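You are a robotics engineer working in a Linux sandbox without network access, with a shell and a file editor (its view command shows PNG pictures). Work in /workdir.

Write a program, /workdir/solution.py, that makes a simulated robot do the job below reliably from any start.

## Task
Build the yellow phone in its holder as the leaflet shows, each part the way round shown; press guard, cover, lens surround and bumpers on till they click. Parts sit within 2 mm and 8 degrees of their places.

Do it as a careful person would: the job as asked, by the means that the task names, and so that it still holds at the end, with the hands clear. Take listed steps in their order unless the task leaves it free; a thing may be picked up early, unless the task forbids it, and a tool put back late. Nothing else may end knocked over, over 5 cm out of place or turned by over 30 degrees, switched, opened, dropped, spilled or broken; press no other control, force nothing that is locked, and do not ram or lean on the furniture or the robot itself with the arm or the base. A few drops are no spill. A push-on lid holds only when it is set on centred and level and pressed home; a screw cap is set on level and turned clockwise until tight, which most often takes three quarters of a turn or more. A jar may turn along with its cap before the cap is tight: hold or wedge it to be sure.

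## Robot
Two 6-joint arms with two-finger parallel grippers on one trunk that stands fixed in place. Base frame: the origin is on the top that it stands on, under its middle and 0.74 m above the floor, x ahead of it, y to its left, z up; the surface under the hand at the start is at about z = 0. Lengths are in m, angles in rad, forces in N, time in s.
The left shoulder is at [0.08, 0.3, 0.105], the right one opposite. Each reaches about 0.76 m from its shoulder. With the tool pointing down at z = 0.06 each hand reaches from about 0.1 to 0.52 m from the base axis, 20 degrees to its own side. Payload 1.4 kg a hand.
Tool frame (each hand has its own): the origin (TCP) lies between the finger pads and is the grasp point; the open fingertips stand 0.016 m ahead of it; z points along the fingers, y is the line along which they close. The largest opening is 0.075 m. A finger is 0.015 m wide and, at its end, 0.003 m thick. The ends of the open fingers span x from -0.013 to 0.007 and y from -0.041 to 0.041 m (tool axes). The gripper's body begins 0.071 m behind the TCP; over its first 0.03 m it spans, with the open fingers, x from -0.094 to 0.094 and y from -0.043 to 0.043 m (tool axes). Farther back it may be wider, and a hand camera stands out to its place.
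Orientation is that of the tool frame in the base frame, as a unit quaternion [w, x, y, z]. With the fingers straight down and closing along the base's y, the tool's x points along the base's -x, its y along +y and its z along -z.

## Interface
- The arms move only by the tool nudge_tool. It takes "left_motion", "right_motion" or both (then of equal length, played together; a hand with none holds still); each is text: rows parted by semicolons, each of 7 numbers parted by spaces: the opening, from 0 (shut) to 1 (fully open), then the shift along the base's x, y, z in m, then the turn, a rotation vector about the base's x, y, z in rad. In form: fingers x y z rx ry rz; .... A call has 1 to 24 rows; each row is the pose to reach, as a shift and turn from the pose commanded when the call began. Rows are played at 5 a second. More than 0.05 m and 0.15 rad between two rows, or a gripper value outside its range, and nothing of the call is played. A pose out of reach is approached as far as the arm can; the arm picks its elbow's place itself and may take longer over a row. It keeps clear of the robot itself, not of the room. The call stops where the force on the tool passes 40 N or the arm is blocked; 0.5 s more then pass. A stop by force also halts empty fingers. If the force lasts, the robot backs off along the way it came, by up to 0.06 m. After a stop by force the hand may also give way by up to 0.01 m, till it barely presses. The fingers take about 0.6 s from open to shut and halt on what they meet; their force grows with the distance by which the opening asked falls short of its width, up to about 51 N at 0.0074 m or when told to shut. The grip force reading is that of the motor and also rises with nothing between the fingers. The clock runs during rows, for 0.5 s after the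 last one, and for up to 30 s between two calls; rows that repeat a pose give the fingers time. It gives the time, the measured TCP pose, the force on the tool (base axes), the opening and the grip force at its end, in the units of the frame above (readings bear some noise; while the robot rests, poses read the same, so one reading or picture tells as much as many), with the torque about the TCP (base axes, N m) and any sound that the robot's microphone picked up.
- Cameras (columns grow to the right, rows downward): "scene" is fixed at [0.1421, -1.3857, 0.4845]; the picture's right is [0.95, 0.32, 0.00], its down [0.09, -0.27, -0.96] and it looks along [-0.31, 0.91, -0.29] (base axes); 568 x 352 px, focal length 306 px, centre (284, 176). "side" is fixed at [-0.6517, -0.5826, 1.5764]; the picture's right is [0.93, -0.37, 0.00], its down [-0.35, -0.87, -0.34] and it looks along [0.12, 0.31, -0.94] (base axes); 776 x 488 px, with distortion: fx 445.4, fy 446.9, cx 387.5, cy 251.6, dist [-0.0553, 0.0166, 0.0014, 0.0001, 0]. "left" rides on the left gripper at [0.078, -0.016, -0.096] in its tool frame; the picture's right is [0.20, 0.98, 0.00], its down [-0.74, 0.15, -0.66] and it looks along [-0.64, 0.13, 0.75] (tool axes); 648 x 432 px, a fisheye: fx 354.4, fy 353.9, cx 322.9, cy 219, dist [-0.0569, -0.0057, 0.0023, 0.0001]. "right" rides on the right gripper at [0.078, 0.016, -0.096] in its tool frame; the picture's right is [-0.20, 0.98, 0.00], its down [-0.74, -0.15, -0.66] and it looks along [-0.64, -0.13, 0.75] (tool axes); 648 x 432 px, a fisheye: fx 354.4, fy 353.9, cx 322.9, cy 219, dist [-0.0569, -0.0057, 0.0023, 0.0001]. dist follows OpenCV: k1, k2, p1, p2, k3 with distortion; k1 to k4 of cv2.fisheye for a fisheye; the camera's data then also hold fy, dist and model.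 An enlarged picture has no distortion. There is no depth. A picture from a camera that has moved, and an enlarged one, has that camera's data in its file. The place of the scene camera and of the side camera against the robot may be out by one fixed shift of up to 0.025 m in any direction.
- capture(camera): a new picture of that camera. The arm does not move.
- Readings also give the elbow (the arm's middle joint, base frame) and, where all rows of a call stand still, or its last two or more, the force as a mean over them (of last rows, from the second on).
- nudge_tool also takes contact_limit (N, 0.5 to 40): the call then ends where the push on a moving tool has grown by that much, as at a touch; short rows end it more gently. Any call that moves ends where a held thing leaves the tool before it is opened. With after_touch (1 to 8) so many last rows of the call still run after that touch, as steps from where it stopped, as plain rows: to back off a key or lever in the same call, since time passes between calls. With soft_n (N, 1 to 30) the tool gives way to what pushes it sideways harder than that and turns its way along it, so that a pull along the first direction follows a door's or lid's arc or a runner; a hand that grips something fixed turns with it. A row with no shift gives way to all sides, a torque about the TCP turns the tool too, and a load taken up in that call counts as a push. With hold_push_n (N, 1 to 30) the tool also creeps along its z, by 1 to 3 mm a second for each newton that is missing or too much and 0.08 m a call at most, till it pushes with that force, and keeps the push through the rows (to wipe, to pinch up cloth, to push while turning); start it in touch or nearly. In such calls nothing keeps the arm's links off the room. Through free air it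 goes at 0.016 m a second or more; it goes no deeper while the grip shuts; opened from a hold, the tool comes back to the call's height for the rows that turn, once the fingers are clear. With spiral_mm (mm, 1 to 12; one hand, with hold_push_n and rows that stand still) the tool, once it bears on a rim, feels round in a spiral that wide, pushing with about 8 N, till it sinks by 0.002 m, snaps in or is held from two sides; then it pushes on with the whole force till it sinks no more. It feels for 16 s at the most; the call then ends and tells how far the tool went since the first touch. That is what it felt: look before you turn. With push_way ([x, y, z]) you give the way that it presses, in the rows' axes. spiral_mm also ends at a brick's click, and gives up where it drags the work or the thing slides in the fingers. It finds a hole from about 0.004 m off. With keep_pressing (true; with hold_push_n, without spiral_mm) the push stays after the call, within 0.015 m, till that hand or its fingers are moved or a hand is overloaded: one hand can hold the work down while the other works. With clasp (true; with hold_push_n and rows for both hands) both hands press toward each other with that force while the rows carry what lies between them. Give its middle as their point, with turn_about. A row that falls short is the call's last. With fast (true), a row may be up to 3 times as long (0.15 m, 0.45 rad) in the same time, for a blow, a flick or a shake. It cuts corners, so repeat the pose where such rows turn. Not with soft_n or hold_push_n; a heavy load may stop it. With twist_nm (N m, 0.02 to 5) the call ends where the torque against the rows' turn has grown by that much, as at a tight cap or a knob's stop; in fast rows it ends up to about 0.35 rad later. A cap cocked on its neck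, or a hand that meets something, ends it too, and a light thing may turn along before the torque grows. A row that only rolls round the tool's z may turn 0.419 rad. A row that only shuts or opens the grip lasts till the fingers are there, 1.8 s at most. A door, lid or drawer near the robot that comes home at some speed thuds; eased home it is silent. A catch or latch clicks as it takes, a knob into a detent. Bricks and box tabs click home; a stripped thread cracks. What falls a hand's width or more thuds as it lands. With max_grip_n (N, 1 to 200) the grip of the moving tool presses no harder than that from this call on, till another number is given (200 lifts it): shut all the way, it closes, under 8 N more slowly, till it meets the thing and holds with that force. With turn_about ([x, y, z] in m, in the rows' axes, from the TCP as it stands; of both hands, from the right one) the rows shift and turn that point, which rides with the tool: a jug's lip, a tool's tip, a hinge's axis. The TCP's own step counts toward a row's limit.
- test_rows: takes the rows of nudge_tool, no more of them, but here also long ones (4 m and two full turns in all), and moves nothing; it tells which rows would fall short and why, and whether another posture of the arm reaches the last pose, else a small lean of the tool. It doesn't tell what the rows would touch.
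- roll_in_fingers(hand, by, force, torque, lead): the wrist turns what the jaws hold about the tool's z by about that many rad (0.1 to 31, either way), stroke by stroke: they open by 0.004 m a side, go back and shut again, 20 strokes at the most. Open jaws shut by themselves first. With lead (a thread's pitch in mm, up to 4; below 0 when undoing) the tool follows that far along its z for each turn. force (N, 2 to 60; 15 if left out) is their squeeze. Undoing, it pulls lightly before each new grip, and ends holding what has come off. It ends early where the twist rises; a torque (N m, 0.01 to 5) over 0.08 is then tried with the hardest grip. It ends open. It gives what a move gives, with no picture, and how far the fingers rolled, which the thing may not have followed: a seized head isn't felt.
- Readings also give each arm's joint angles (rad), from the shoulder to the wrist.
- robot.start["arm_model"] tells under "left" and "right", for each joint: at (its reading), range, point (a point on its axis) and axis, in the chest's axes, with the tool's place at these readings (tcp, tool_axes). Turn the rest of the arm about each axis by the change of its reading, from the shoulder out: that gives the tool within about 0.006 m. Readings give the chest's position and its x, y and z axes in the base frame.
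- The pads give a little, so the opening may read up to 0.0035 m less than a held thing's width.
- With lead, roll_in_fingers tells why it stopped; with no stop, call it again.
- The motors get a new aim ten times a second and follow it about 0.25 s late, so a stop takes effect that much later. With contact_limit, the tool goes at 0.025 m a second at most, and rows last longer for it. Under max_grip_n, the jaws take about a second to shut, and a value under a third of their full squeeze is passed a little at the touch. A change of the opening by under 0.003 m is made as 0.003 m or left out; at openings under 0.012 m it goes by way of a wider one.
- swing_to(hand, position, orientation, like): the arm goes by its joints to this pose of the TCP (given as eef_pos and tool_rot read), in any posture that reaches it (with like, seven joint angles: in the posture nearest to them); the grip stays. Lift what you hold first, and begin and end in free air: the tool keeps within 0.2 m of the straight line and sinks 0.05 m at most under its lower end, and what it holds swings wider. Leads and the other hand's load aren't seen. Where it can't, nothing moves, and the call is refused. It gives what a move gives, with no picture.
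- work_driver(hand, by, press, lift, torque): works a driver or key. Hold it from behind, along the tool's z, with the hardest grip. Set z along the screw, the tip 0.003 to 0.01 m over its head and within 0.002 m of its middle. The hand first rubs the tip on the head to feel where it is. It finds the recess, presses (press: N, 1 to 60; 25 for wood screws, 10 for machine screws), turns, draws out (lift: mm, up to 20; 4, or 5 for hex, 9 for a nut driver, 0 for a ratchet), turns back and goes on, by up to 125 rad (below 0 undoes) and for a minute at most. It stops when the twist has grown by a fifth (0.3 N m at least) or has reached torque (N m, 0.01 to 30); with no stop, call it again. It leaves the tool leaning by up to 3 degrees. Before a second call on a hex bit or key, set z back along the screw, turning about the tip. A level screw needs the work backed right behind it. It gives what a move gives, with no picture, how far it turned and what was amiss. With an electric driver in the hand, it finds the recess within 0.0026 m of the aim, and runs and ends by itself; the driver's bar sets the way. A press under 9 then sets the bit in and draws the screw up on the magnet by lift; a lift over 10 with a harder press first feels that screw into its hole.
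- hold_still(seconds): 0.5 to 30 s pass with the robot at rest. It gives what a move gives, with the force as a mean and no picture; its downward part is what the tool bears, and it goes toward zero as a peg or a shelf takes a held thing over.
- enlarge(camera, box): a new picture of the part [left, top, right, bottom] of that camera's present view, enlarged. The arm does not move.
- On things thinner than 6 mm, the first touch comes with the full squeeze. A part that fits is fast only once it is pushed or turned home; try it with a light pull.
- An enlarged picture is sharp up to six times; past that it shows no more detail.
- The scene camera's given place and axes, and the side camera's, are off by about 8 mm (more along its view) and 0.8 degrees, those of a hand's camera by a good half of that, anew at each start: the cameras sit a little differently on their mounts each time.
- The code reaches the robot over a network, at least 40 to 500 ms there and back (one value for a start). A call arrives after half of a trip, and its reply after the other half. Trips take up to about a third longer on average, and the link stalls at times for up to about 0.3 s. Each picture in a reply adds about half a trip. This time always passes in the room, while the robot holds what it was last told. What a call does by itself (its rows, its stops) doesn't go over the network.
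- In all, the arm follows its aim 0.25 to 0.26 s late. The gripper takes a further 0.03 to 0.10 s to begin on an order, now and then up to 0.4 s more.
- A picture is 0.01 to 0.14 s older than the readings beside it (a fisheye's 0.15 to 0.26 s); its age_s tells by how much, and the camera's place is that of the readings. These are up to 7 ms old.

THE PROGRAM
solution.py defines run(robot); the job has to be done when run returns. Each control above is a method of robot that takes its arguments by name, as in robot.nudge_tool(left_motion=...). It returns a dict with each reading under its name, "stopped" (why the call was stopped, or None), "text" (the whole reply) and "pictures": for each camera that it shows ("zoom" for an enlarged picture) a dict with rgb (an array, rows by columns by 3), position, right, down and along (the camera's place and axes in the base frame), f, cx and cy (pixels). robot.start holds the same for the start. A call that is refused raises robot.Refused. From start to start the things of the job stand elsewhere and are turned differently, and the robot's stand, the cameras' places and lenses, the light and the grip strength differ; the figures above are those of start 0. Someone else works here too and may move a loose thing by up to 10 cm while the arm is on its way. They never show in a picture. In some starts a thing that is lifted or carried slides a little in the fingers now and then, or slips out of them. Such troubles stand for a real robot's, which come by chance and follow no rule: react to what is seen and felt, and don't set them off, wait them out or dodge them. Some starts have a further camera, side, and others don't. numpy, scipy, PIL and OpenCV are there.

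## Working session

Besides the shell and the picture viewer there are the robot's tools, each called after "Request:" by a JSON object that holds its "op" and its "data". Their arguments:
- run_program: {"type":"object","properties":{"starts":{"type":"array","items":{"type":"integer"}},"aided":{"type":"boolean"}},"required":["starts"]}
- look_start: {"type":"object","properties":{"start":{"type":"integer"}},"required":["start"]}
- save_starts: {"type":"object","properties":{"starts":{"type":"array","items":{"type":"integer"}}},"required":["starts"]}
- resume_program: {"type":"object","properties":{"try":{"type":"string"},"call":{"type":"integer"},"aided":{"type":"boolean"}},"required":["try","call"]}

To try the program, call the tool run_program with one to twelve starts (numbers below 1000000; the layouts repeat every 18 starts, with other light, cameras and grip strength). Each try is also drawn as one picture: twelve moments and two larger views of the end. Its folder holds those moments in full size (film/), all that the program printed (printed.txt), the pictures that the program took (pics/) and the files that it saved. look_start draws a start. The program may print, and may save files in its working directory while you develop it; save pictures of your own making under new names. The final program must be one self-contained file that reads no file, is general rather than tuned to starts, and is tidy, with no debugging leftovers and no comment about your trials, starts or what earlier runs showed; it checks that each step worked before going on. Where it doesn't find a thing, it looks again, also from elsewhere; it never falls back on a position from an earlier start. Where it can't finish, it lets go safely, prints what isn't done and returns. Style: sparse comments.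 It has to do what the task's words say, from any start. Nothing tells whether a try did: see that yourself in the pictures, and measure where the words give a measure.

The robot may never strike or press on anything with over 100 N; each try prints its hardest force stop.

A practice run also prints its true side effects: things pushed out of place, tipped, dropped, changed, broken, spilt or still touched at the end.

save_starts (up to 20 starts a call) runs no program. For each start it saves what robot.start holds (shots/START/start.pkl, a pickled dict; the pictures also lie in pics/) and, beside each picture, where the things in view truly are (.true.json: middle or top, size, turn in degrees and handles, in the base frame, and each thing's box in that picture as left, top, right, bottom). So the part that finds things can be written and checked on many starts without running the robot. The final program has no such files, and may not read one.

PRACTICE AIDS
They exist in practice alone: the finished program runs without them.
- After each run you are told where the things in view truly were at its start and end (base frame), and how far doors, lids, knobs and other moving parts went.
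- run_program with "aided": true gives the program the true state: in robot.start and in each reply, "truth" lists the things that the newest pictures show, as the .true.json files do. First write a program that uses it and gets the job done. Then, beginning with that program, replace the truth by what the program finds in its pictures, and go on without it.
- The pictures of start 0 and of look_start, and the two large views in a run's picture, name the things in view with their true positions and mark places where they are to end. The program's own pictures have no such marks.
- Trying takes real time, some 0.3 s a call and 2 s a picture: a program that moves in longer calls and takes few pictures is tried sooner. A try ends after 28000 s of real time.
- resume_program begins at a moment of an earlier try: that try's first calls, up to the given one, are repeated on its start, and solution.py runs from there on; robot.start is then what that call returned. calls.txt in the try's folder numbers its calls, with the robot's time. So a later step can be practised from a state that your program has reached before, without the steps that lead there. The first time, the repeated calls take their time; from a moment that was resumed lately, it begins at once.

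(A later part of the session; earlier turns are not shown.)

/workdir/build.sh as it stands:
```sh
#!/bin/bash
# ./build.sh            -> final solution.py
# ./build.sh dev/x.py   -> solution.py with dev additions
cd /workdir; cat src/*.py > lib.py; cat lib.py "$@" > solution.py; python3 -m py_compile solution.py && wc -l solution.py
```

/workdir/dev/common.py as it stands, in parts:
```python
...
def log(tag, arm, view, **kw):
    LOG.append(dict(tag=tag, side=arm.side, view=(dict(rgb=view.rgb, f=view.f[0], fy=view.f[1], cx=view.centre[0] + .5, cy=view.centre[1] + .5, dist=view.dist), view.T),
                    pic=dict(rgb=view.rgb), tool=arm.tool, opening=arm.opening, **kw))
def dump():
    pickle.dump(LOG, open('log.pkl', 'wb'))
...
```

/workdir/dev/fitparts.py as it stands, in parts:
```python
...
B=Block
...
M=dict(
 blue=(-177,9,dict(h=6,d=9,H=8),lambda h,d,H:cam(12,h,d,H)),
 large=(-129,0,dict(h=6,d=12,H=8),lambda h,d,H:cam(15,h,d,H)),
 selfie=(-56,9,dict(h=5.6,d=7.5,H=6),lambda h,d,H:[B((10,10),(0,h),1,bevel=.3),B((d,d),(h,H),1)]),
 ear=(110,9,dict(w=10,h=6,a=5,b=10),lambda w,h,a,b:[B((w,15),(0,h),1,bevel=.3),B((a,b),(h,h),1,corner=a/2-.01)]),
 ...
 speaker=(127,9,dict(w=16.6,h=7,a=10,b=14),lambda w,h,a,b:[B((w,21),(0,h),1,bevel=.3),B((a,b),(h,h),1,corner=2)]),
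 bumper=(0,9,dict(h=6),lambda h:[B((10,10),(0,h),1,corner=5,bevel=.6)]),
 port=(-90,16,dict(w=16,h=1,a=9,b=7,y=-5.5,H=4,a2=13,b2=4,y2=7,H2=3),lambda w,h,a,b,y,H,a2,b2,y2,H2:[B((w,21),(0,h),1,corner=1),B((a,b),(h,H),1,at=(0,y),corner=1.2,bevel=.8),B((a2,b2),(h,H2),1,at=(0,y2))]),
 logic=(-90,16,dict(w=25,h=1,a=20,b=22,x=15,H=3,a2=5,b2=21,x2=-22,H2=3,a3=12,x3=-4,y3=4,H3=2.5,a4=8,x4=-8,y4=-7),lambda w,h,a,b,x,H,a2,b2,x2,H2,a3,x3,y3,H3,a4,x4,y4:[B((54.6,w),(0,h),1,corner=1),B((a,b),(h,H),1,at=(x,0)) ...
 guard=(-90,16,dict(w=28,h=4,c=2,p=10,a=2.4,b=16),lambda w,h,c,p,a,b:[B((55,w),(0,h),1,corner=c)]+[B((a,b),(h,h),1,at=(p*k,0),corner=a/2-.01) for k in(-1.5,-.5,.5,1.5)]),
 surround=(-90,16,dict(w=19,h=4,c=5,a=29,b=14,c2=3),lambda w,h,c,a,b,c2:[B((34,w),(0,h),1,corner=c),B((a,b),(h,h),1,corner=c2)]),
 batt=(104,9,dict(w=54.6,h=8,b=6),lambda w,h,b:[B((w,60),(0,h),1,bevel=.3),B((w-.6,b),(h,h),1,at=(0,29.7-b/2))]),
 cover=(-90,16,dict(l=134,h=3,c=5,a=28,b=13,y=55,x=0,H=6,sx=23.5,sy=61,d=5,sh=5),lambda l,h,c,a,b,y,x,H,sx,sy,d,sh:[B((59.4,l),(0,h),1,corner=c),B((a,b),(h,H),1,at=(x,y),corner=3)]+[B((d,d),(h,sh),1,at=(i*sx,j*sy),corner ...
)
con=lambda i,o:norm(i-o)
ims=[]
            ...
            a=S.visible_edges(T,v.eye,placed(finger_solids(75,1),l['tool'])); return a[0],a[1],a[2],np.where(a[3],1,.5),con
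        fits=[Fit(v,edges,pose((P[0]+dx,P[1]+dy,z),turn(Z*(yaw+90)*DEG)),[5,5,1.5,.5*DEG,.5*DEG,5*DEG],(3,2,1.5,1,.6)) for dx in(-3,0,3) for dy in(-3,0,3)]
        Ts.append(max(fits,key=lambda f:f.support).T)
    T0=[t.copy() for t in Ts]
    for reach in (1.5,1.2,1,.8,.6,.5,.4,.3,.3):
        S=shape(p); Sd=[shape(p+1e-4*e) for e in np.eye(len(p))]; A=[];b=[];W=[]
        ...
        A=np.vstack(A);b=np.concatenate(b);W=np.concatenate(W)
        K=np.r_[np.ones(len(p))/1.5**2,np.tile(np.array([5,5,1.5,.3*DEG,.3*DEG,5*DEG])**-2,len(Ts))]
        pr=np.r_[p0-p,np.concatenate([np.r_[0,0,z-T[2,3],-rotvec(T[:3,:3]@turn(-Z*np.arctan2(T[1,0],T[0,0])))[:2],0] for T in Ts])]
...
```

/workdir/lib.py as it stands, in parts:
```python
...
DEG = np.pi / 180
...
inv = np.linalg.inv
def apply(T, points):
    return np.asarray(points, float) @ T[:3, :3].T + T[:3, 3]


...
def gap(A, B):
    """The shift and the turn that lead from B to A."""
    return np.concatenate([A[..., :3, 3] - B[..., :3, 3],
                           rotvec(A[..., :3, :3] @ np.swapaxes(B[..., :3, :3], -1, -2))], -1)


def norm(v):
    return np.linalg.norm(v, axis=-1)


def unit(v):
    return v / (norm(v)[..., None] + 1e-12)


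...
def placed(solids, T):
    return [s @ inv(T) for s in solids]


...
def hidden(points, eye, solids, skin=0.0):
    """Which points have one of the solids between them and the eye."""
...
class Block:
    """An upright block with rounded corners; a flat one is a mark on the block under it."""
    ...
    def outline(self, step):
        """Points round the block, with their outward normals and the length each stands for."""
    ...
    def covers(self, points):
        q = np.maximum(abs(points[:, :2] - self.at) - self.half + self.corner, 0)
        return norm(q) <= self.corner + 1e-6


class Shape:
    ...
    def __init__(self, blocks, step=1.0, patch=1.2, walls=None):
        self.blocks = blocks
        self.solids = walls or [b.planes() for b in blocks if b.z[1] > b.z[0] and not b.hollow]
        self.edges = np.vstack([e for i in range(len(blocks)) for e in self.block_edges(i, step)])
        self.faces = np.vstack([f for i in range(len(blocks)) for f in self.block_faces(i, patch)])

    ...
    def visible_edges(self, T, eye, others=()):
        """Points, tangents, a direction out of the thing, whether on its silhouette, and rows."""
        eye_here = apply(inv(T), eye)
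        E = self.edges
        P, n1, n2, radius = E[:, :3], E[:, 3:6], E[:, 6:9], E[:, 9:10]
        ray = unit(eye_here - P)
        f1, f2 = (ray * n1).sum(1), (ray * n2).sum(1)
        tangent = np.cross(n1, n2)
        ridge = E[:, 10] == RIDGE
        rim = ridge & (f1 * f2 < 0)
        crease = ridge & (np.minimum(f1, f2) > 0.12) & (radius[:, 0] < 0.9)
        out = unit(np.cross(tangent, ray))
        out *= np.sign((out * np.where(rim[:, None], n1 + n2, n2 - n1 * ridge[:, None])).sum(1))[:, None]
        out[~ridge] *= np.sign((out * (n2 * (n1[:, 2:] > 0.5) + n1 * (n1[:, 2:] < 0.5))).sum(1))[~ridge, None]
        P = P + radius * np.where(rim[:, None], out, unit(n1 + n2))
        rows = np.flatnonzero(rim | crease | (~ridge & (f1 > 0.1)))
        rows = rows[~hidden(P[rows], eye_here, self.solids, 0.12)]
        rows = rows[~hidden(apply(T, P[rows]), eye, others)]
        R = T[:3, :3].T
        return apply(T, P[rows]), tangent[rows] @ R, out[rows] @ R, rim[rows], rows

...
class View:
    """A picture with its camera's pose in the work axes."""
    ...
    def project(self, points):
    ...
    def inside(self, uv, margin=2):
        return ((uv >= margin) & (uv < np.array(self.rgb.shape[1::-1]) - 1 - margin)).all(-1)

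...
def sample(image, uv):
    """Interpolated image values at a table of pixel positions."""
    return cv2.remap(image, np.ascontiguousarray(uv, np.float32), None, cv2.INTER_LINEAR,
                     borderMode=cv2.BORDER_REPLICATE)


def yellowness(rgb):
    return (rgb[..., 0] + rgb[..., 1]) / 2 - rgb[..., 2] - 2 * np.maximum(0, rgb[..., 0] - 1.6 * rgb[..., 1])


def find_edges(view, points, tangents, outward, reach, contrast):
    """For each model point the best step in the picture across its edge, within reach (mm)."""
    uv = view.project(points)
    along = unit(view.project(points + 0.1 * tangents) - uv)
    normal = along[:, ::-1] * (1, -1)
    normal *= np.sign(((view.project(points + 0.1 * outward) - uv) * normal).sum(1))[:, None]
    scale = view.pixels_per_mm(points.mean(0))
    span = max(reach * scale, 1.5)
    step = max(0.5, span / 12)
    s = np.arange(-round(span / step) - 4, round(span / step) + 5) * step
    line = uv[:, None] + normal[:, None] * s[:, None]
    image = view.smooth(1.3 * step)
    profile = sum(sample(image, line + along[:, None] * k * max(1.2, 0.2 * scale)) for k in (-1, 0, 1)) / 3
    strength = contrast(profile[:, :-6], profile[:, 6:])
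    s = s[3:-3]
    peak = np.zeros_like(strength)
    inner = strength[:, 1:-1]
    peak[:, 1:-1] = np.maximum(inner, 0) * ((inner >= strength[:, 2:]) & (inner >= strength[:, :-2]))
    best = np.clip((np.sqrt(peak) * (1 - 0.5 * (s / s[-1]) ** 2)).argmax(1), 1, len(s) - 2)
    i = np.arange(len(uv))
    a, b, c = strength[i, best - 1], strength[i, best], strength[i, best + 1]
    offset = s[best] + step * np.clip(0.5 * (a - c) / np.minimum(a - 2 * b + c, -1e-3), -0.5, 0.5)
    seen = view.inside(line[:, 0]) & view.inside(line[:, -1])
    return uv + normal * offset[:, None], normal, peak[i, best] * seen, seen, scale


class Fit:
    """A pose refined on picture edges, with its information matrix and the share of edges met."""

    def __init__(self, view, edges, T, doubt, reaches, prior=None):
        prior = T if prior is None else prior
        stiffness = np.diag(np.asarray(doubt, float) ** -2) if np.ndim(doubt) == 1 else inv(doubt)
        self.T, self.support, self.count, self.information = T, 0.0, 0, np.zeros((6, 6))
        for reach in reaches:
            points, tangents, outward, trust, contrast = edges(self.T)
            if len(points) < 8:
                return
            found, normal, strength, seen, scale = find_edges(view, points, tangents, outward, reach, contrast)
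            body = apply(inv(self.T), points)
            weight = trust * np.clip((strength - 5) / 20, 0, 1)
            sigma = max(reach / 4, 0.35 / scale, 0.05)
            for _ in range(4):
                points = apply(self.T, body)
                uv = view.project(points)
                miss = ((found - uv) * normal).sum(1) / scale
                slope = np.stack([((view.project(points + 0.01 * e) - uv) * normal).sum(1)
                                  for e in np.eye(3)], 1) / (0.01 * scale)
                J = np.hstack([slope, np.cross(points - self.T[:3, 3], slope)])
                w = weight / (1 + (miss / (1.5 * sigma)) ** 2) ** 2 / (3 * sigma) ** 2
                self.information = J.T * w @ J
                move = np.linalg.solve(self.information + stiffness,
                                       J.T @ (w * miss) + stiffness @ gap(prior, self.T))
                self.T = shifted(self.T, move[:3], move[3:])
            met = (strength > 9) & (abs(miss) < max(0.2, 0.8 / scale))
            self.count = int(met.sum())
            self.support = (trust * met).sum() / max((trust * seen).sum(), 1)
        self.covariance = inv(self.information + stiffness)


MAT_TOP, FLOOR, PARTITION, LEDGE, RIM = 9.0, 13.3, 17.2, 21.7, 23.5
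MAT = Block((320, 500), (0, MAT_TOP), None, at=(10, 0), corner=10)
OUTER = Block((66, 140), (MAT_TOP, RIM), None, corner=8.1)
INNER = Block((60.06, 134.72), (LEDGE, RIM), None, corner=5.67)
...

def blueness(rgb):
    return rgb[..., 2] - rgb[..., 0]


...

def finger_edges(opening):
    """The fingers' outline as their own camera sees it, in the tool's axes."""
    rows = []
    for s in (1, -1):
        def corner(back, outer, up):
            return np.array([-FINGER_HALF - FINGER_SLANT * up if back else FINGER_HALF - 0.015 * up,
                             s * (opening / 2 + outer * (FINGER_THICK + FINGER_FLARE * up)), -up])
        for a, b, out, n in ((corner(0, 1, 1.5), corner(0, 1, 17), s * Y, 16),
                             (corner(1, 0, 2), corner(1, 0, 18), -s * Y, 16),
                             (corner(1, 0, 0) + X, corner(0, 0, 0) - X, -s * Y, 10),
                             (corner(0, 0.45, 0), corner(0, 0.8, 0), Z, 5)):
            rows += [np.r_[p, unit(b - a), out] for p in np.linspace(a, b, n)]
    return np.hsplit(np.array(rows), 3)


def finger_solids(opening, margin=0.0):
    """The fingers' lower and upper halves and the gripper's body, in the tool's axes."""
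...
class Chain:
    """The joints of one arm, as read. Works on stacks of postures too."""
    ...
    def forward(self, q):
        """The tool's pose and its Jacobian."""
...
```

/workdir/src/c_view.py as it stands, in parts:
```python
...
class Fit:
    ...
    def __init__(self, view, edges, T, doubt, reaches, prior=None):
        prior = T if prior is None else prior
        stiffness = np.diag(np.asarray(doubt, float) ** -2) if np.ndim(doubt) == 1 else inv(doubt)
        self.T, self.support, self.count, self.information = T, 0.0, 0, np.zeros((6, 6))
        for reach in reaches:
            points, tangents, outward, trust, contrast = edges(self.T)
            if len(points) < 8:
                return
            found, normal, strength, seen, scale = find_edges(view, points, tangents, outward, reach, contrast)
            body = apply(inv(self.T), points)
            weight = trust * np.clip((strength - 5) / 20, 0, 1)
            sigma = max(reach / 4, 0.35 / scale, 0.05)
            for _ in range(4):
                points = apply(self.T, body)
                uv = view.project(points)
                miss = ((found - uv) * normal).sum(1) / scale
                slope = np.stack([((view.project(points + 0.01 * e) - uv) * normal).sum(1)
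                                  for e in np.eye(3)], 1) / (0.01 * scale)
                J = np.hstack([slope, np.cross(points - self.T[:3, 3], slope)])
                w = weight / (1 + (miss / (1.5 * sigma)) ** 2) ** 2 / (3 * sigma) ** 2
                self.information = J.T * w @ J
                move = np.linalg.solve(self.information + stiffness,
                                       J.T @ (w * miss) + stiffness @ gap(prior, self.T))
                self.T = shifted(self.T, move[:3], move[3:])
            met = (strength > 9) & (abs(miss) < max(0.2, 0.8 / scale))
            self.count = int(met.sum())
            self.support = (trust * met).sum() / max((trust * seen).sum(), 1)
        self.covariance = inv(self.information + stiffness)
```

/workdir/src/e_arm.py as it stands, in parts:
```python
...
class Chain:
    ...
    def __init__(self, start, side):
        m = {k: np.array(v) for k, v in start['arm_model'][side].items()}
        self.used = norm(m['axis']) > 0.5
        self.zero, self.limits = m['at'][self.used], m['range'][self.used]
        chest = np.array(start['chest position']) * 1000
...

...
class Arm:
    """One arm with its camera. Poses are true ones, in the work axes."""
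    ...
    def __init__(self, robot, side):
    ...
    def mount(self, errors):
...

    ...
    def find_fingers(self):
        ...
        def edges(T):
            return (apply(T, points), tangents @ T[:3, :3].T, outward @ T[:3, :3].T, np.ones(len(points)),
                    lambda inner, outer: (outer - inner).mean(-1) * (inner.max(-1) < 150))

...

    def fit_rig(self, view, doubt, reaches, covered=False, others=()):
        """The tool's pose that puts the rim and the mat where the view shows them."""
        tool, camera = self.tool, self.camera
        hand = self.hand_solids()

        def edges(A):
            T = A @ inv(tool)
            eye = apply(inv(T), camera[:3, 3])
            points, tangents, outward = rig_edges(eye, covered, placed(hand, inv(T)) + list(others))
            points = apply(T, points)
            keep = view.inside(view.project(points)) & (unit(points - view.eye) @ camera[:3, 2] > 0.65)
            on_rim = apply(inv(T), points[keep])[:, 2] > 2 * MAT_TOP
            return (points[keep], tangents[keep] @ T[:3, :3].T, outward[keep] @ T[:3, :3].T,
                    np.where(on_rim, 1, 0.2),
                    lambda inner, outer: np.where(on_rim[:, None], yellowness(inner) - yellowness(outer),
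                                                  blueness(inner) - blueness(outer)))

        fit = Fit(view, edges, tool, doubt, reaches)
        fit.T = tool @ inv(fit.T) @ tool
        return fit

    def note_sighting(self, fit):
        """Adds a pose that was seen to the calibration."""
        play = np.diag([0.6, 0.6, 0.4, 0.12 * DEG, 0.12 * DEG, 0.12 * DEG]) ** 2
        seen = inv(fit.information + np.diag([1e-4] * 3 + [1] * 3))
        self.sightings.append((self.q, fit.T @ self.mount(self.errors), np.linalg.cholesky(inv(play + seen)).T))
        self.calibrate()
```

View /workdir/pics/a.jpg

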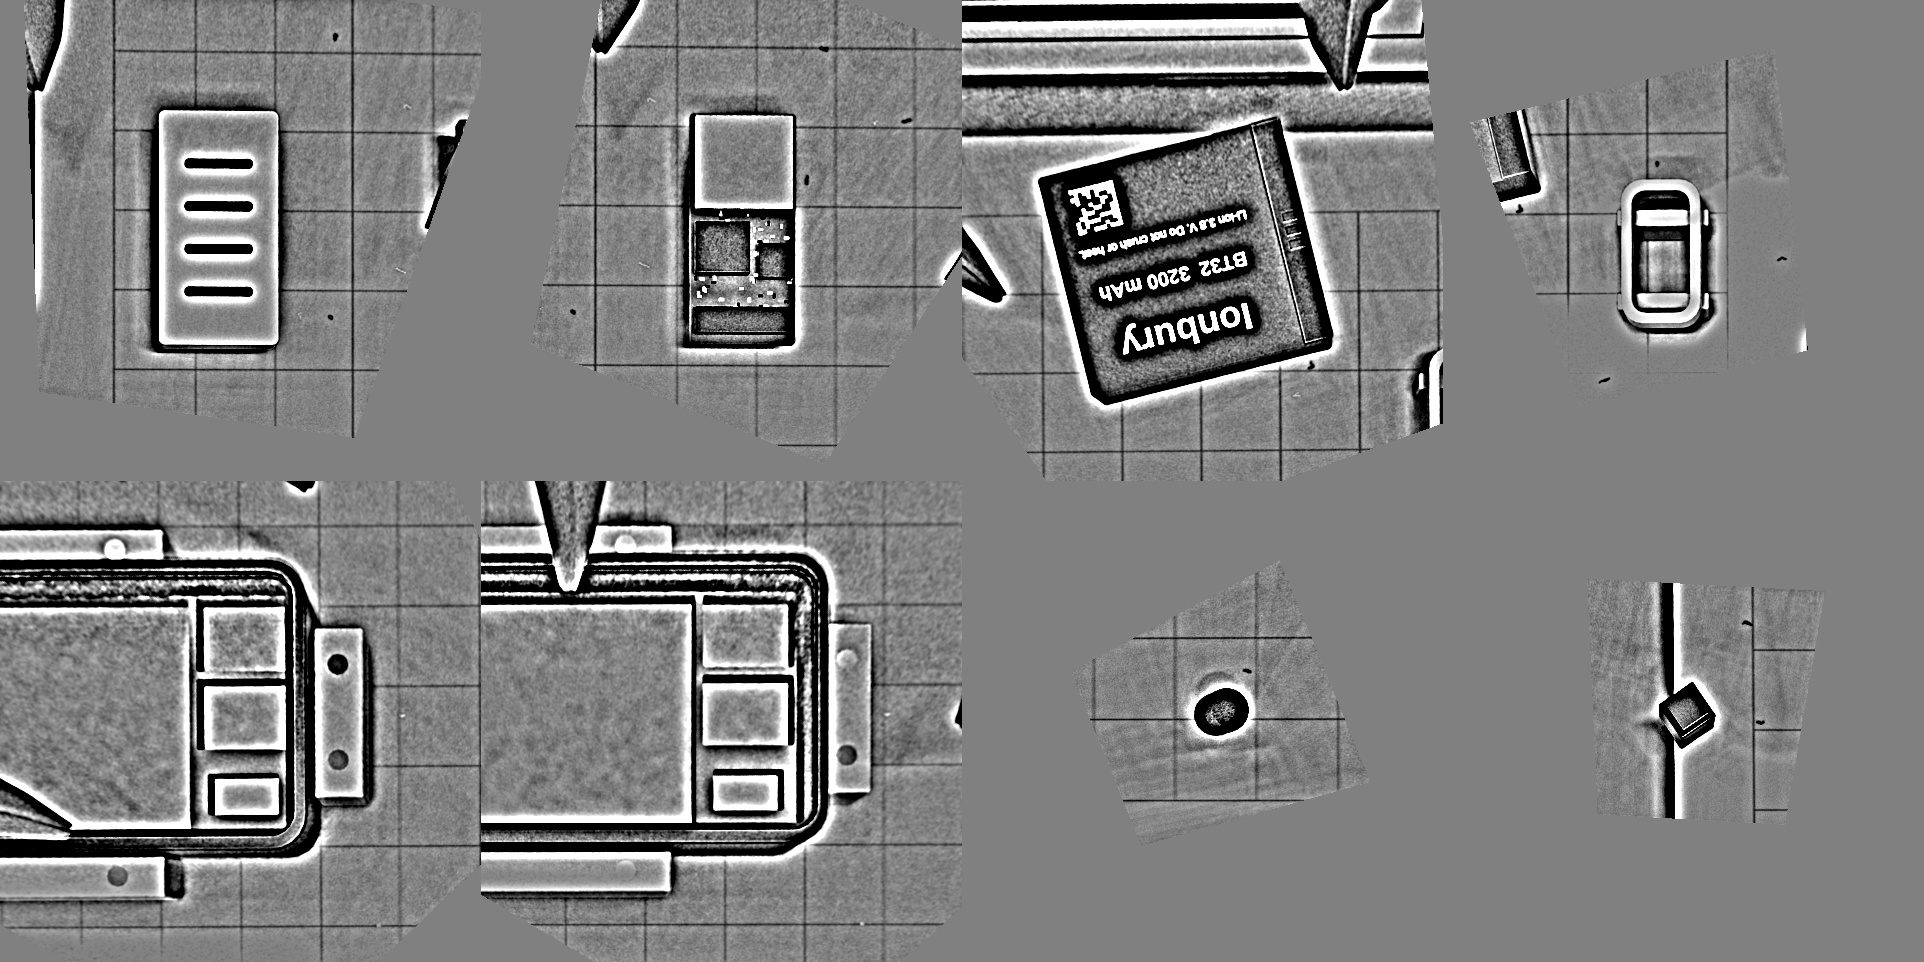

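```bash
cd /workdir && python3 - <<'E'
s=open('src/c_view.py').read()
s=s.replace("def find_edges(view, points, tangents, outward, reach, contrast):","def find_edges(view, points, tangents, outward, reach, contrast, grain=0.0):")
s=s.replace("step = max(0.5, span / 12)","step = max(0.5, span / 12, grain * scale)")
s=s.replace("strength = contrast(profile[:, :-6], profile[:, 6:])","strength = contrast(profile[:, :-6], profile[:, 3:-3], profile[:, 6:])")
s=s.replace("def __init__(self, view, edges, T, doubt, reaches, prior=None):","def __init__(self, view, edges, T, doubt, reaches, prior=None, grain=0.0):")
s=s.replace("find_edges(view, points, tangents, outward, reach, contrast)\n            body","find_edges(view, points, tangents, outward, reach, contrast, grain)\n            body")
s=s.replace("""    profile = sum(sample(image, line + along[:, None] * k * max(1.2, 0.2 * scale)) for k in (-1, 0, 1)) / 3""",
"""    stride = along[:, None] * max(1.2, (0.2 + 3 * grain) * scale)
    profile = sum(sample(image, line + k * stride) for k in (-1, 0, 1)) / 3""")
open('src/c_view.py','w').write(s)

s=open('src/b_shapes.py').read()
s=s.replace("        self.edges = np.vstack(","        self.skin = 0.12 + 0.3 * max(b.bevel for b in blocks)\n        self.edges = np.vstack(")
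s=s.replace("eye_here, self.solids, 0.12)]\n        rows = rows[~hidden(apply(T, P","eye_here, self.solids, self.skin)]\n        rows = rows[~hidden(apply(T, P")
open('src/b_shapes.py','w').write(s)

s=open('src/d_rig.py').read()
a=s.index("def blueness"); b=s.index("def finger_edges")
s=s[:a]+'''def rim_edges(eye, covered):
    """Points of the yellow rim's outline, with their normals."""
    P, N, _ = OUTER.outline(1.5)
    far = ((eye - P) * N).sum(1) < 0
    Q, M, _ = INNER.outline(1.5)
    wall_shows = (((eye - Q) * M).sum(1) < 0) & (not covered)
    return np.vstack([np.c_[P + Z * RIM, N][far], np.c_[Q + Z * np.where(wall_shows, LEDGE, RIM)[:, None], -M]])


def mat_edges(eye):
    P, N, _ = MAT.outline(5.0)
    near = ((eye - P) * N).sum(1) > 0
    return np.c_[P + Z * (MAT_TOP - 0.8 * near)[:, None], N][abs(N).max(1) > 0.999]


def grid_lines():
    """Points of the lines printed on the mat, with their normals."""
    rows = []
    for across, along, i in ((X, Y, 0), (Y, X, 1)):
        spans = MAT.half - 20
        for line in np.arange(-spans[i], spans[i] + 1, 20):
            for t in np.arange(-spans[1 - i] + 2.5, spans[1 - i], 5):
                rows.append([*(across * line + along * t + (*MAT.at, MAT_TOP)), *across])
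    rows = np.array(rows)
    return rows[~Block((100, 170), (0, 0), None).covers(rows)]


GRID = grid_lines()


def rig_contrast(kind):
    """How clearly a picture shows the rim (kind 0), the mat's edge (1) or a grid line (2)."""
    def contrast(inner, middle, outer):
        step = inner - outer
        sides = np.minimum(inner[..., 1], outer[..., 1])
        on_mat = middle[..., 2] > 1.3 * middle[..., 0]
        line = np.minimum(900 * (sides - middle[..., 1]) / (sides + 20), 40) * on_mat * (norm(step) < 15)
        line = line + 0.1 * (sides - middle[..., 1]) * (line > 0)
        return np.choose(kind[:, None], [yellowness(inner) - yellowness(outer), step[..., 2] - step[..., 0], line])
    return contrast


'''+s[b:]
s=s.replace('''line = np.minimum(900 * (sides - middle[..., 1]) / (sides + 20), 40) * on_mat * (norm(step) < 15)
        line = line + 0.1 * (sides - middle[..., 1]) * (line > 0)''','''line = 900 * (sides - middle[..., 1]) / (sides + 20) * on_mat * (norm(step) < 15)''')
open('src/d_rig.py','w').write(s)

s=open('src/e_arm.py').read()
s=s.replace("lambda inner, outer: (outer - inner).mean(-1) * (inner.max(-1) < 150)","lambda inner, _, outer: (outer - inner).mean(-1) * (inner.max(-1) < 150)")
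a=s.index("    def fit_rig"); b=s.index("    def note_sighting")
s=s[:a]+'''    def fit_rig(self, view, doubt, reaches, trust=(1, 0.2, 0), covered=False, others=()):
        """The tool's pose that puts the rim, the mat's edge and its grid where the view shows them."""
        tool, hand = view.T @ inv(self.mount(self.errors)), finger_solids(self.opening, 0.7)

        def edges(A):
            T = A @ inv(tool)
            eye = apply(inv(T), view.eye)
            sets = rim_edges(eye, covered), mat_edges(eye), GRID
            rows = np.vstack([np.c_[s, np.full(len(s), k)] for k, s in enumerate(sets) if trust[k]])
            points = apply(T, rows[:, :3])
            rows = rows[view.inside(view.project(points)) & (unit(points - view.eye) @ view.T[:3, 2] > 0.65)]
            rows = rows[~hidden(rows[:, :3], eye, placed(hand, inv(T) @ tool) + list(others))]
            normals, kind = rows[:, 3:6] @ T[:3, :3].T, rows[:, 6].astype(int)
            return (apply(T, rows[:, :3]), np.cross(T[:3, 2], normals), normals, np.array(trust)[kind],
                    rig_contrast(kind))

        fit = Fit(view, edges, tool, doubt, reaches, grain=0.2 if trust[2] else 0)
        fit.T = tool @ inv(fit.T) @ tool
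        return fit

'''+s[b:]
open('src/e_arm.py','w').write(s)
E
./build.sh; cat > dev/t4.py <<'E'
import sys,pickle; sys.path.insert(0,'/workdir')
from lib import *
np.set_printoptions(precision=2,suppress=True,linewidth=200)
L=pickle.load(open('runs/012_start1/log.pkl','rb'))
class R: pass
robot=R(); robot.start=pickle.load(open('shots/1/start.pkl','rb'))
arm=Arm(robot,'left')
for i,l in enumerate(L):
    v=View(*l['view']); arm.lens_pose=inv(l['tool'])@v.T
    for trust in ([(0,.3,1)] if l['tag']!='frame' else [(0,.3,1),(1,0,0)]):
        f=arm.fit_rig(v,[2.5,2.5,2,.35*DEG,.35*DEG,.4*DEG],(6,3,1.5,.8,.5),trust); g=gap(f.T,l['tool'])
        print(i,l['tag'],'%.2f %d'%(f.support,f.count),g[:3],g[3:]/DEG,np.sqrt(np.diag(f.covariance))[:3])
    l['view']=(l['view'][0],f.T@arm.lens_pose); l['tool']=f.T
pickle.dump(L,open('runs/012_start1/log2.pkl','wb'))
E
python3 dev/t4.py
```

```text
727 solution.py
0 blue 0.85 44 [ 0.32 -0.12 -0.5 ] [-0.01 -0.   -0.03] [0.26 0.28 0.64]
1 blue 0.86 48 [ 0.63 -0.86 -0.12] [-0.04  0.04 -0.07] [0.3  0.28 0.67]
2 blue 0.80 43 [ 1.15  0.52 -0.93] [-0.02 -0.01  0.08] [0.24 0.3  0.63]
3 blue 0.58 44 [-0.32  0.79 -1.05] [ 0.01 -0.01 -0.15] [0.49 0.55 0.55]
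4 ear 0.76 44 [ 0.69  0.33 -1.03] [-0.04  0.04  0.1 ] [0.25 0.29 0.58]
5 ear 0.76 44 [ 1.06 -0.94 -0.71] [-0.07  0.01  0.09] [0.26 0.25 0.59]
6 ear 0.80 47 [ 0.72  0.37 -1.  ] [ 0.08 -0.01  0.  ] [0.24 0.37 0.72]
7 selfie 0.90 25 [ 1.93 -2.4   0.4 ] [-0.03 -0.01 -0.14] [0.59 0.27 1.11]
8 selfie 0.68 19 [-0.   -2.59 -0.36] [-0.01  0.02 -0.07] [2.5  0.65 1.5 ]
9 selfie 0.63 21 [ 0.11 -0.67  0.04] [0.   0.02 0.05] [0.46 0.88 1.44]Traceback (most recent call last):
  File "/workdir/dev/t4.py", line 12, in <module>
    print(i,l['tag'],'%.2f %d'%(f.support,f.count),g[:3],g[3:]/DEG,np.sqrt(np.diag(f.covariance))[:3])
                                                                                   ^^^^^^^^^^^^
AttributeError: 'Fit' object has no attribute 'covariance'
```

```bash
cd /workdir && python3 - <<'E'
s=open('src/c_view.py').read()
s=s.replace("""            if len(points) < 8:
                return
""","""            if len(points) < 8:
                break
""")
open('src/c_view.py','w').write(s)
s=open('dev/fitparts.py').read()
s=s.replace("log.pkl","log2.pkl").replace("con=lambda i,o:norm(i-o)","con=lambda i,m,o:norm(i-o)")
s=s.replace("dict(h=5.6,d=7.5,H=6)","dict(h=5.4,d=7.5,H=5.7)").replace("dict(w=25,h=1,a=20,b=22,x=15,H=3,a2=5,b2=21,x2=-22,H2=3,a3=12,x3=-4,y3=4,H3=2.5,a4=8,x4=-8,y4=-7)","dict(w=25,h=1.1,a=22,b=23,x=15.5,H=3,a2=6,b2=23,x2=-22,H2=3,a3=12.6,x3=-4.4,y3=5,H3=2.8,a4=8,x4=-7.6,y4=-7.5)")
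s=s.replace("dict(l=134,h=3,c=5,a=28,b=13,y=55,x=0,H=6,sx=23.5,sy=61,d=5,sh=5)","dict(l=134,h=3,c=5.2,a=28,b=13,y=55,x=0,H=5.5,sx=23.5,sy=60,d=4.8,sh=5.5)")
s=s.replace("[5,5,1.5,.5*DEG,.5*DEG,5*DEG],(3,2,1.5,1,.6)) for dx in(-3,0,3) for dy in(-3,0,3)]","[5,5,.7,.5*DEG,.5*DEG,5*DEG],(2,1.5,1,.6,.4)) for dx in(-2,0,2) for dy in(-2,0,2)]")
s=s.replace("for reach in (1.5,1.2,1,.8,.6,.5,.4,.3,.3)","for reach in (.8,.6,.6,.5,.4,.3,.3)").replace("np.array([5,5,1.5,.3*DEG","np.array([5,5,.5,.3*DEG").replace("/1.5**2,np.tile","/.6**2,np.tile")
s=s.replace("dict(h=6,d=9,H=8)","dict(h=6.3,d=8.4,H=8.3)").replace("dict(h=6,d=12,H=8)","dict(h=6,d=11.2,H=8)")
s=s.replace("dict(w=28,h=4,c=2,","dict(w=28,h=3.5,c=1.6,").replace("dict(w=19,h=4,c=5,","dict(w=19,h=3.5,c=5.2,").replace("dict(w=54.6,h=8,b=6)","dict(w=54.6,h=7.6,b=6.7)").replace("a=9,b=7,y=-5.5,H=4,a2=13,b2=4,y2=7,H2=3","a=8.4,b=7,y=-6,H=4,a2=12,b2=4,y2=6.5,H2=3")
s=s.replace("dict(h=6),lambda h:[B((10,10),(0,h),1,corner=5,bevel=.6)]","dict(h=6,d=10,v=.8),lambda h,d,v:[B((d,d),(0,h),1,corner=d/2,bevel=v)]")
open('dev/fitparts.py','w').write(s)
E
./build.sh; python3 dev/t4.py | sed -n '15,200p' | cut -c1-100 | awk 'NR%2==0'; python3 dev/fitparts.py
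```

```text
727 solution.py
15 guard 0.56 98 [ 2.86 -2.05  0.93] [-0.38 -0.14 -0.19] [0.16 0.18 0.29]
17 guard 0.56 153 [ 0.97 -1.49  0.16] [-0.24 -0.14 -0.45] [0.24 0.11 0.24]
19 logic 0.65 133 [ 2.08 -2.16  1.65] [-0.22 -0.04 -0.11] [0.12 0.2  0.29]
21 logic 0.53 176 [ 0.67 -0.46  0.17] [-0.35 -0.2  -0.24] [0.24 0.14 0.25]
23 bumper 0.93 52 [-0.65  1.45 -1.26] [ 0.14  0.07 -0.25] [0.3  0.23 0.66]
25 cover 0.45 122 [ 0.8  -1.34  2.46] [-0.28 -0.2   0.04] [0.14 0.18 0.27]
27 cover 0.38 103 [ 1.45 -0.28  1.67] [-0.41  0.03  0.  ] [0.18 0.21 0.22]
29 motor 0.88 51 [ 0.62  0.02 -1.76] [-0.09  0.05 -0.18] [0.23 0.27 0.56]
31 motor 0.89 57 [-0.01  1.24 -1.14] [ 0.    0.08 -0.05] [0.27 0.2  0.54]
33 speaker 0.77 46 [ 1.81  0.82 -0.2 ] [ 0.01  0.04 -0.19] [0.27 0.24 0.55]
35 speaker 0.82 51 [ 1.84  1.64 -0.04] [ 0.11  0.05 -0.05] [0.25 0.24 0.54]
37 port 0.78 52 [ 1.7   1.34 -0.7 ] [-0.02  0.07 -0.02] [0.28 0.25 0.54]
39 port 0.86 57 [ 2.33  1.37 -0.49] [0.11 0.06 0.03] [0.25 0.25 0.51]
41 surround 0.73 65 [2.95 0.91 0.48] [ 0.1   0.01 -0.18] [0.22 0.23 0.46]
43 surround 0.74 62 [3.21 0.81 0.87] [ 0.1  -0.01 -0.05] [0.22 0.24 0.48]
45 batt 0.61 128 [ 2.33 -1.04  1.56] [ 0.26 -0.02 -0.43] [0.13 0.13 0.17]
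47 batt 0.60 135 [2.41 0.7  2.27] [ 0.49  0.04 -0.02] [0.15 0.12 0.22]
49 cover 0.48 132 [ 0.18 -1.32  1.84] [ 0.21 -0.07 -0.22] [0.13 0.16 0.24]
51 cover 0.39 106 [0.75 0.18 2.4 ] [ 0.29 -0.1  -0.1 ] [0.15 0.18 0.37]
53 frame 0.71 132 [ 1.46 -0.02  0.05] [-0.11  0.21 -0.29] [0.1  0.14 0.14]
54 frame 0.78 120 [ 1.36  0.17 -0.68] [-0.11  0.02 -0.32] [0.11 0.12 0.13]
55 frame 0.78 157 [0.77 0.92 0.35] [0.16 0.13 0.  ] [0.13 0.11 0.25]
56 frame 0.23 178 [ 1.64 -0.11 -0.75] [-0.18  0.15 -0.05] [0.05 0.07 0.07]
blue {'h': 6.36, 'd': 8.6, 'H': 7.95} res 0.077 [[2.1, 106.4, 8.8], [2.1, 106.2, 8.6], [2.2, 106.3, 8.7], [2.2, 106.3, 8.6]]
large {'h': 5.69, 'd': 10.9, 'H': 7.71} res 0.044 [[127.2, 294.0, -0.2], [127.0, 293.6, -0.4], [128.5, 292.4, -0.3], [126.8, 294.3, -0.1]]
selfie {'h': 5.69, 'd': 7.53, 'H': 6.21} res 0.039 [[12.1, 246.8, 8.9], [9.1, 246.6, 9.0], [10.3, 246.8, 9.0]]
ear {'w': 9.9, 'h': 5.47, 'a': 5.14, 'b': 10.1} res 0.056 [[-40.0, 160.3, 9.0], [-39.9, 160.2, 8.8], [-39.9, 159.8, 8.7]]
motor {'w': 8.98, 'h': 5.24, 'a': 8.86, 'b': 5.08} res 0.044 [[-90.7, -45.8, 8.8], [-90.8, -46.0, 8.9], [-90.6, -46.0, 8.6], [-90.9, -46.0, 9.1]]
speaker {'w': 16.18, 'h': 7.01, 'a': 10.11, 'b': 14.15} res 0.051 [[10.2, -131.8, 8.5], [10.1, -131.6, 8.4], [10.3, -131.9, 8.5], [11.2, -131.0, 8.1]]
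bumper {'h': 4.93, 'd': 10.51, 'v': 0.07} res 0.019 [[-108.8, 58.0, 9.0], [-108.7, 60.1, 9.0], [-109.0, 57.3, 9.0]]
port {'w': 16.07, 'h': 1.05, 'a': 8.67, 'b': 7.19, 'y': -6.19, 'H': 4.07, 'a2': 11.92, 'b2': 3.89, 'y2': 6.47, 'H2': 3.01} res 0.024 [[-4.9, -169.8, 15.9], [-4.8, -170.0, 16.2], [-4.9, -169.8, 15.8], [-5.0, -169.9, 16.1]]
logic {'w': 25.07, 'h': 1.22, 'a': 21.91, 'b': 22.99, 'x': 15.16, 'H': 2.95, 'a2': 6.0, 'b2': 22.73, 'x2': -21.95, 'H2': 2.89, 'a3': 12.62, 'x3': -4.81, 'y3': 4.99, 'H3': 2.92, 'a4': 7.93, 'x4': -7.96, 'y4': -7.49} res 0.046 [[80.2, 134.9, 15.8], [80.1, 135.3, 15.8], [80.1, 134.9, 16.1], [80.1, 135.0, 16.0]]
guard {'w': 28.11, 'h': 3.47, 'c': 1.6, 'p': 10.03, 'a': 2.34, 'b': 15.95} res 0.010 [[80.3, 204.7, 15.7], [80.3, 205.0, 15.4], [80.2, 204.7, 16.0], [80.4, 204.7, 15.9]]
surround {'w': 18.71, 'h': 3.37, 'c': 5.32, 'a': 28.81, 'b': 13.73, 'c2': 3.32} res 0.026 [[95.6, -214.6, 15.2], [95.1, -214.3, 15.2], [95.4, -215.2, 15.1], [95.8, -214.5, 15.8]]
batt {'w': 54.55, 'h': 7.57, 'b': 6.74} res 0.030 [[135.1, -147.8, 8.9], [135.2, -147.9, 9.1], [135.2, -147.8, 8.8], [135.0, -147.9, 9.0]]
cover {'l': 133.78, 'h': 2.86, 'c': 5.24, 'a': 28.04, 'b': 11.99, 'y': 55.51, 'x': 0.03, 'H': 4.89, 'sx': 23.61, 'sy': 59.94, 'd': 4.88, 'sh': 4.87} res 0.026 [[110.2, 0.2, 16.1], [110.2, 0.2, 15.9], [110.2, 0.2, 16.0], [110.3, 0.3, 15.9], [110.1, -0.0, 16.1], [110.2, 0.0, 15.8], [110.2, -0.1, 15.4], [110.3, 0.0, 15.8]]
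```

View /workdir/pics/a.jpg

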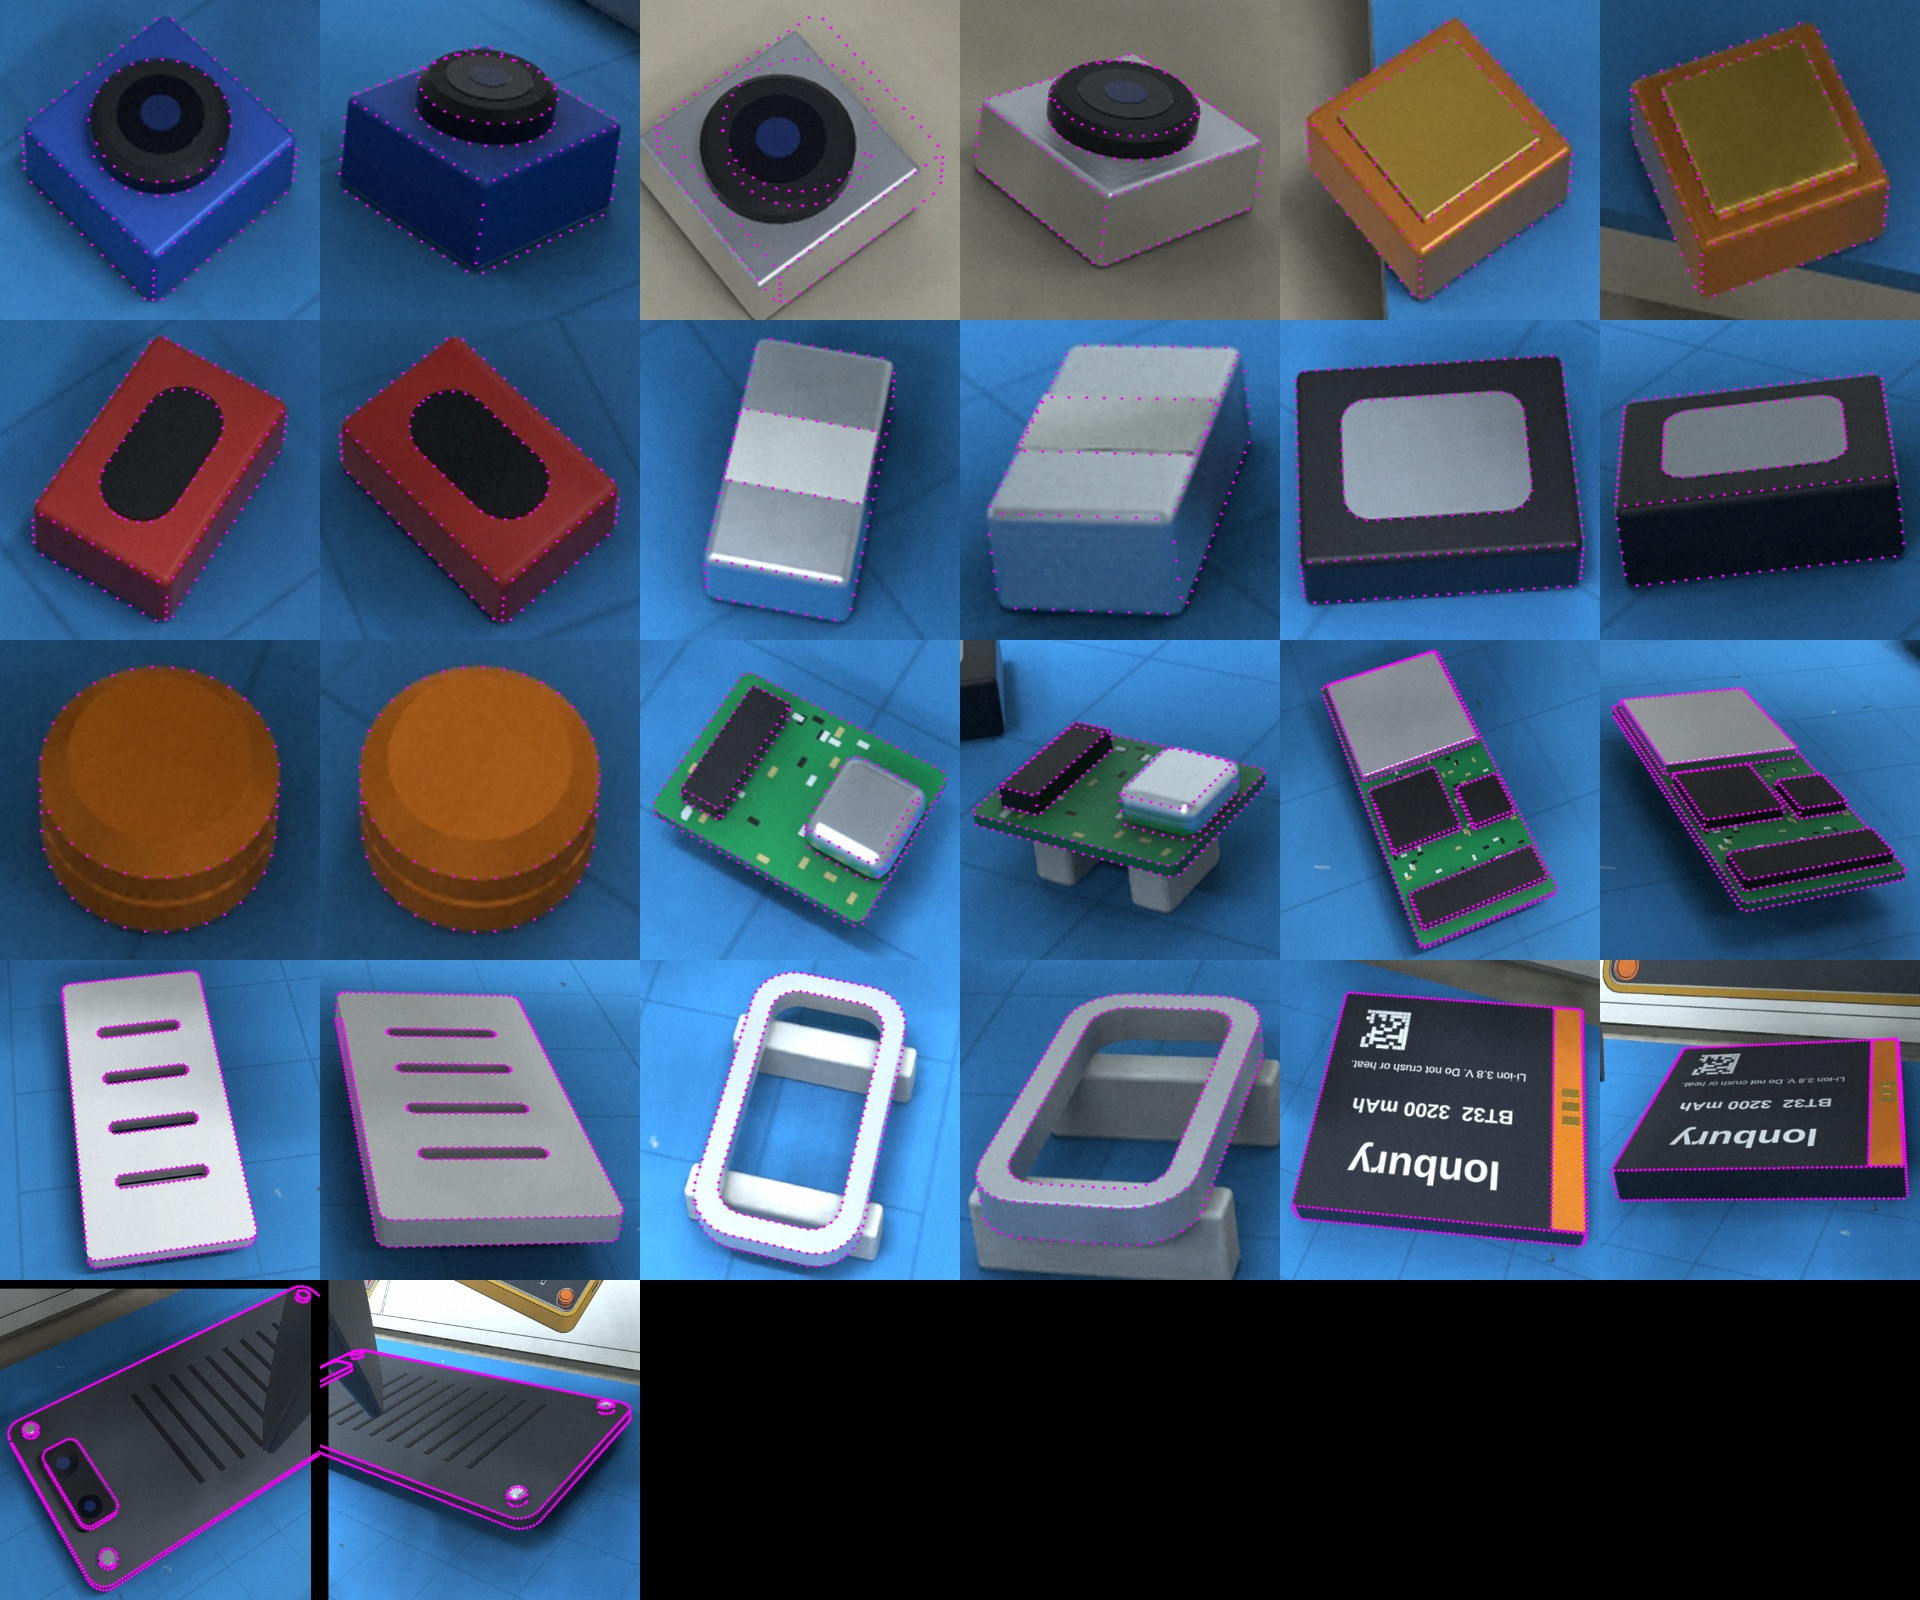

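```bash
cd /workdir && cat > dev/t2.py <<'E'
import sys,pickle,re; sys.path.insert(0,'/workdir')
from lib import *
np.set_printoptions(precision=0,suppress=True,linewidth=200)
res=pickle.load(open('runs/012_start1/reach.pkl','rb'))
c=Chain(pickle.load(open('shots/1/start.pkl','rb')),'left')
rows=[]
for qs,t in res:
    T=c.forward(qs[-1])[0]
    if T[0,3]<70 or 'joint' in t: continue
    P=apply(T,[[94,0,-105],[-94,0,-105],[0,0,-20],[0,0,-200]]); d=norm(P[:,:2]-[60,300])
    rows.append(('would meet' in t,d,P[:2,0],P[:2,2],qs[-1,2]*100,T[:3,3]))
for r in sorted(rows,key=lambda r:-r[0]):
    if r[0] or min(r[1][:2].min()-95,r[2].min()-60,r[1][2]-130)<0: print(*r[:4],int(r[4]),r[5])
E
python3 dev/t2.py
```

```text
True [187. 198. 168. 168.] [185.   5.] [112. 112.] 249 [ 95. 136.   7.]
True [166. 321. 204. 285.] [118.  91.] [168.  77.] 187 [112. 112.  30.]
True [116. 213. 128. 183.] [ 66. 231.] [176.  86.] 233 [ 98. 182.  39.]
True [146. 130. 102. 102.] [160. 162.] [137. 137.] 257 [161. 313.  32.]
True [ 32. 202. 110. 110.] [ 73. 261.] [139. 139.] 247 [167. 324.  34.]
True [ 38. 225. 131. 131.] [ 87. 253.] [149. 149.] 237 [170. 228.  44.]
True [201. 348. 236. 313.] [130.  85.] [159.  69.] 175 [121.  81.  22.]
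True [179. 116. 118. 118.] [236.  67.] [141. 141.] 256 [151. 225.  36.]
True [158. 138. 115. 115.] [218.  92.] [139. 139.] 254 [155. 235.  34.]
True [ 54. 144. 105.  46.] [ 58. 201.] [ 84. 174.] 266 [173. 288.  37.]
True [ 75. 196. 115. 115.] [ 75. 255.] [110. 110.] 256 [165. 348.   5.]
True [ 78. 175. 139.  83.] [138. 126.] [ 73. 163.] 266 [129. 170.  26.]
True [ 39. 160. 120.  47.] [ 34. 179.] [ 74. 164.] 270 [150. 207.  27.]
True [ 86. 127.  94.  68.] [-26.  95.] [106. 196.] 254 [ 72. 200.  59.]
True [122. 142. 117. 107.] [ -7. 158.] [102. 192.] 250 [126. 198.  55.]
True [145. 133. 116. 125.] [123. 192.] [ 71. 161.] 259 [178. 290.  24.]
True [ 32. 192. 151.  66.] [ 81. 105.] [ 89. 179.] 262 [101. 145.  42.]
True [ 58. 230. 139. 139.] [108. 130.] [132. 132.] 241 [119. 174.  27.]
True [ 15. 171. 130.  45.] [ 74. 108.] [106. 197.] 257 [101. 167.  59.]
True [ 25. 156. 115.  35.] [ 73. 168.] [ 69. 159.] 273 [149. 213.  22.]
False [ 70. 229. 188. 104.] [130. 272.] [107. 197.] 249 [245. 369.  60.]
False [ 39. 221. 128. 128.] [ 93. 281.] [175. 175.] 229 [187. 280.  70.]
False [181. 128. 124. 156.] [230. 155.] [125. 215.] 232 [170. 357.  78.]
False [245. 184. 188. 222.] [-47. 113.] [ 85. 175.] 228 [ 82. 115.  38.]
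False [111. 159. 130. 102.] [ 78. 218.] [ 61. 152.] 267 [191. 339.  14.]
False [245. 256. 243. 238.] [ 50. 211.] [ 55. 145.] 230 [180.  86.   8.]
False [ 89. 221. 140. 140.] [137. 256.] [121. 121.] 246 [196. 329.  16.]
False [130. 185. 129. 129.] [188. 150.] [182. 182.] 231 [169. 370.  77.]
False [ 96. 214. 137. 137.] [  7. 160.] [162. 162.] 234 [ 84. 165.  57.]
False [ 82. 252. 162. 162.] [100. 281.] [157. 157.] 226 [190. 204.  52.]
False [110. 275. 187. 187.] [ 43. 159.] [156. 156.] 219 [101. 117.  51.]
False [ 53. 232. 140. 140.] [113. 267.] [180. 180.] 224 [190. 249.  75.]
False [ 72. 240. 151. 151.] [129. 284.] [148. 148.] 232 [207. 335.  43.]
False [ 98. 220. 119. 187.] [140. 277.] [186.  96.] 227 [167. 261.  49.]
False [ 84. 269. 176. 176.] [131. 313.] [177. 177.] 214 [222. 368.  72.]
```

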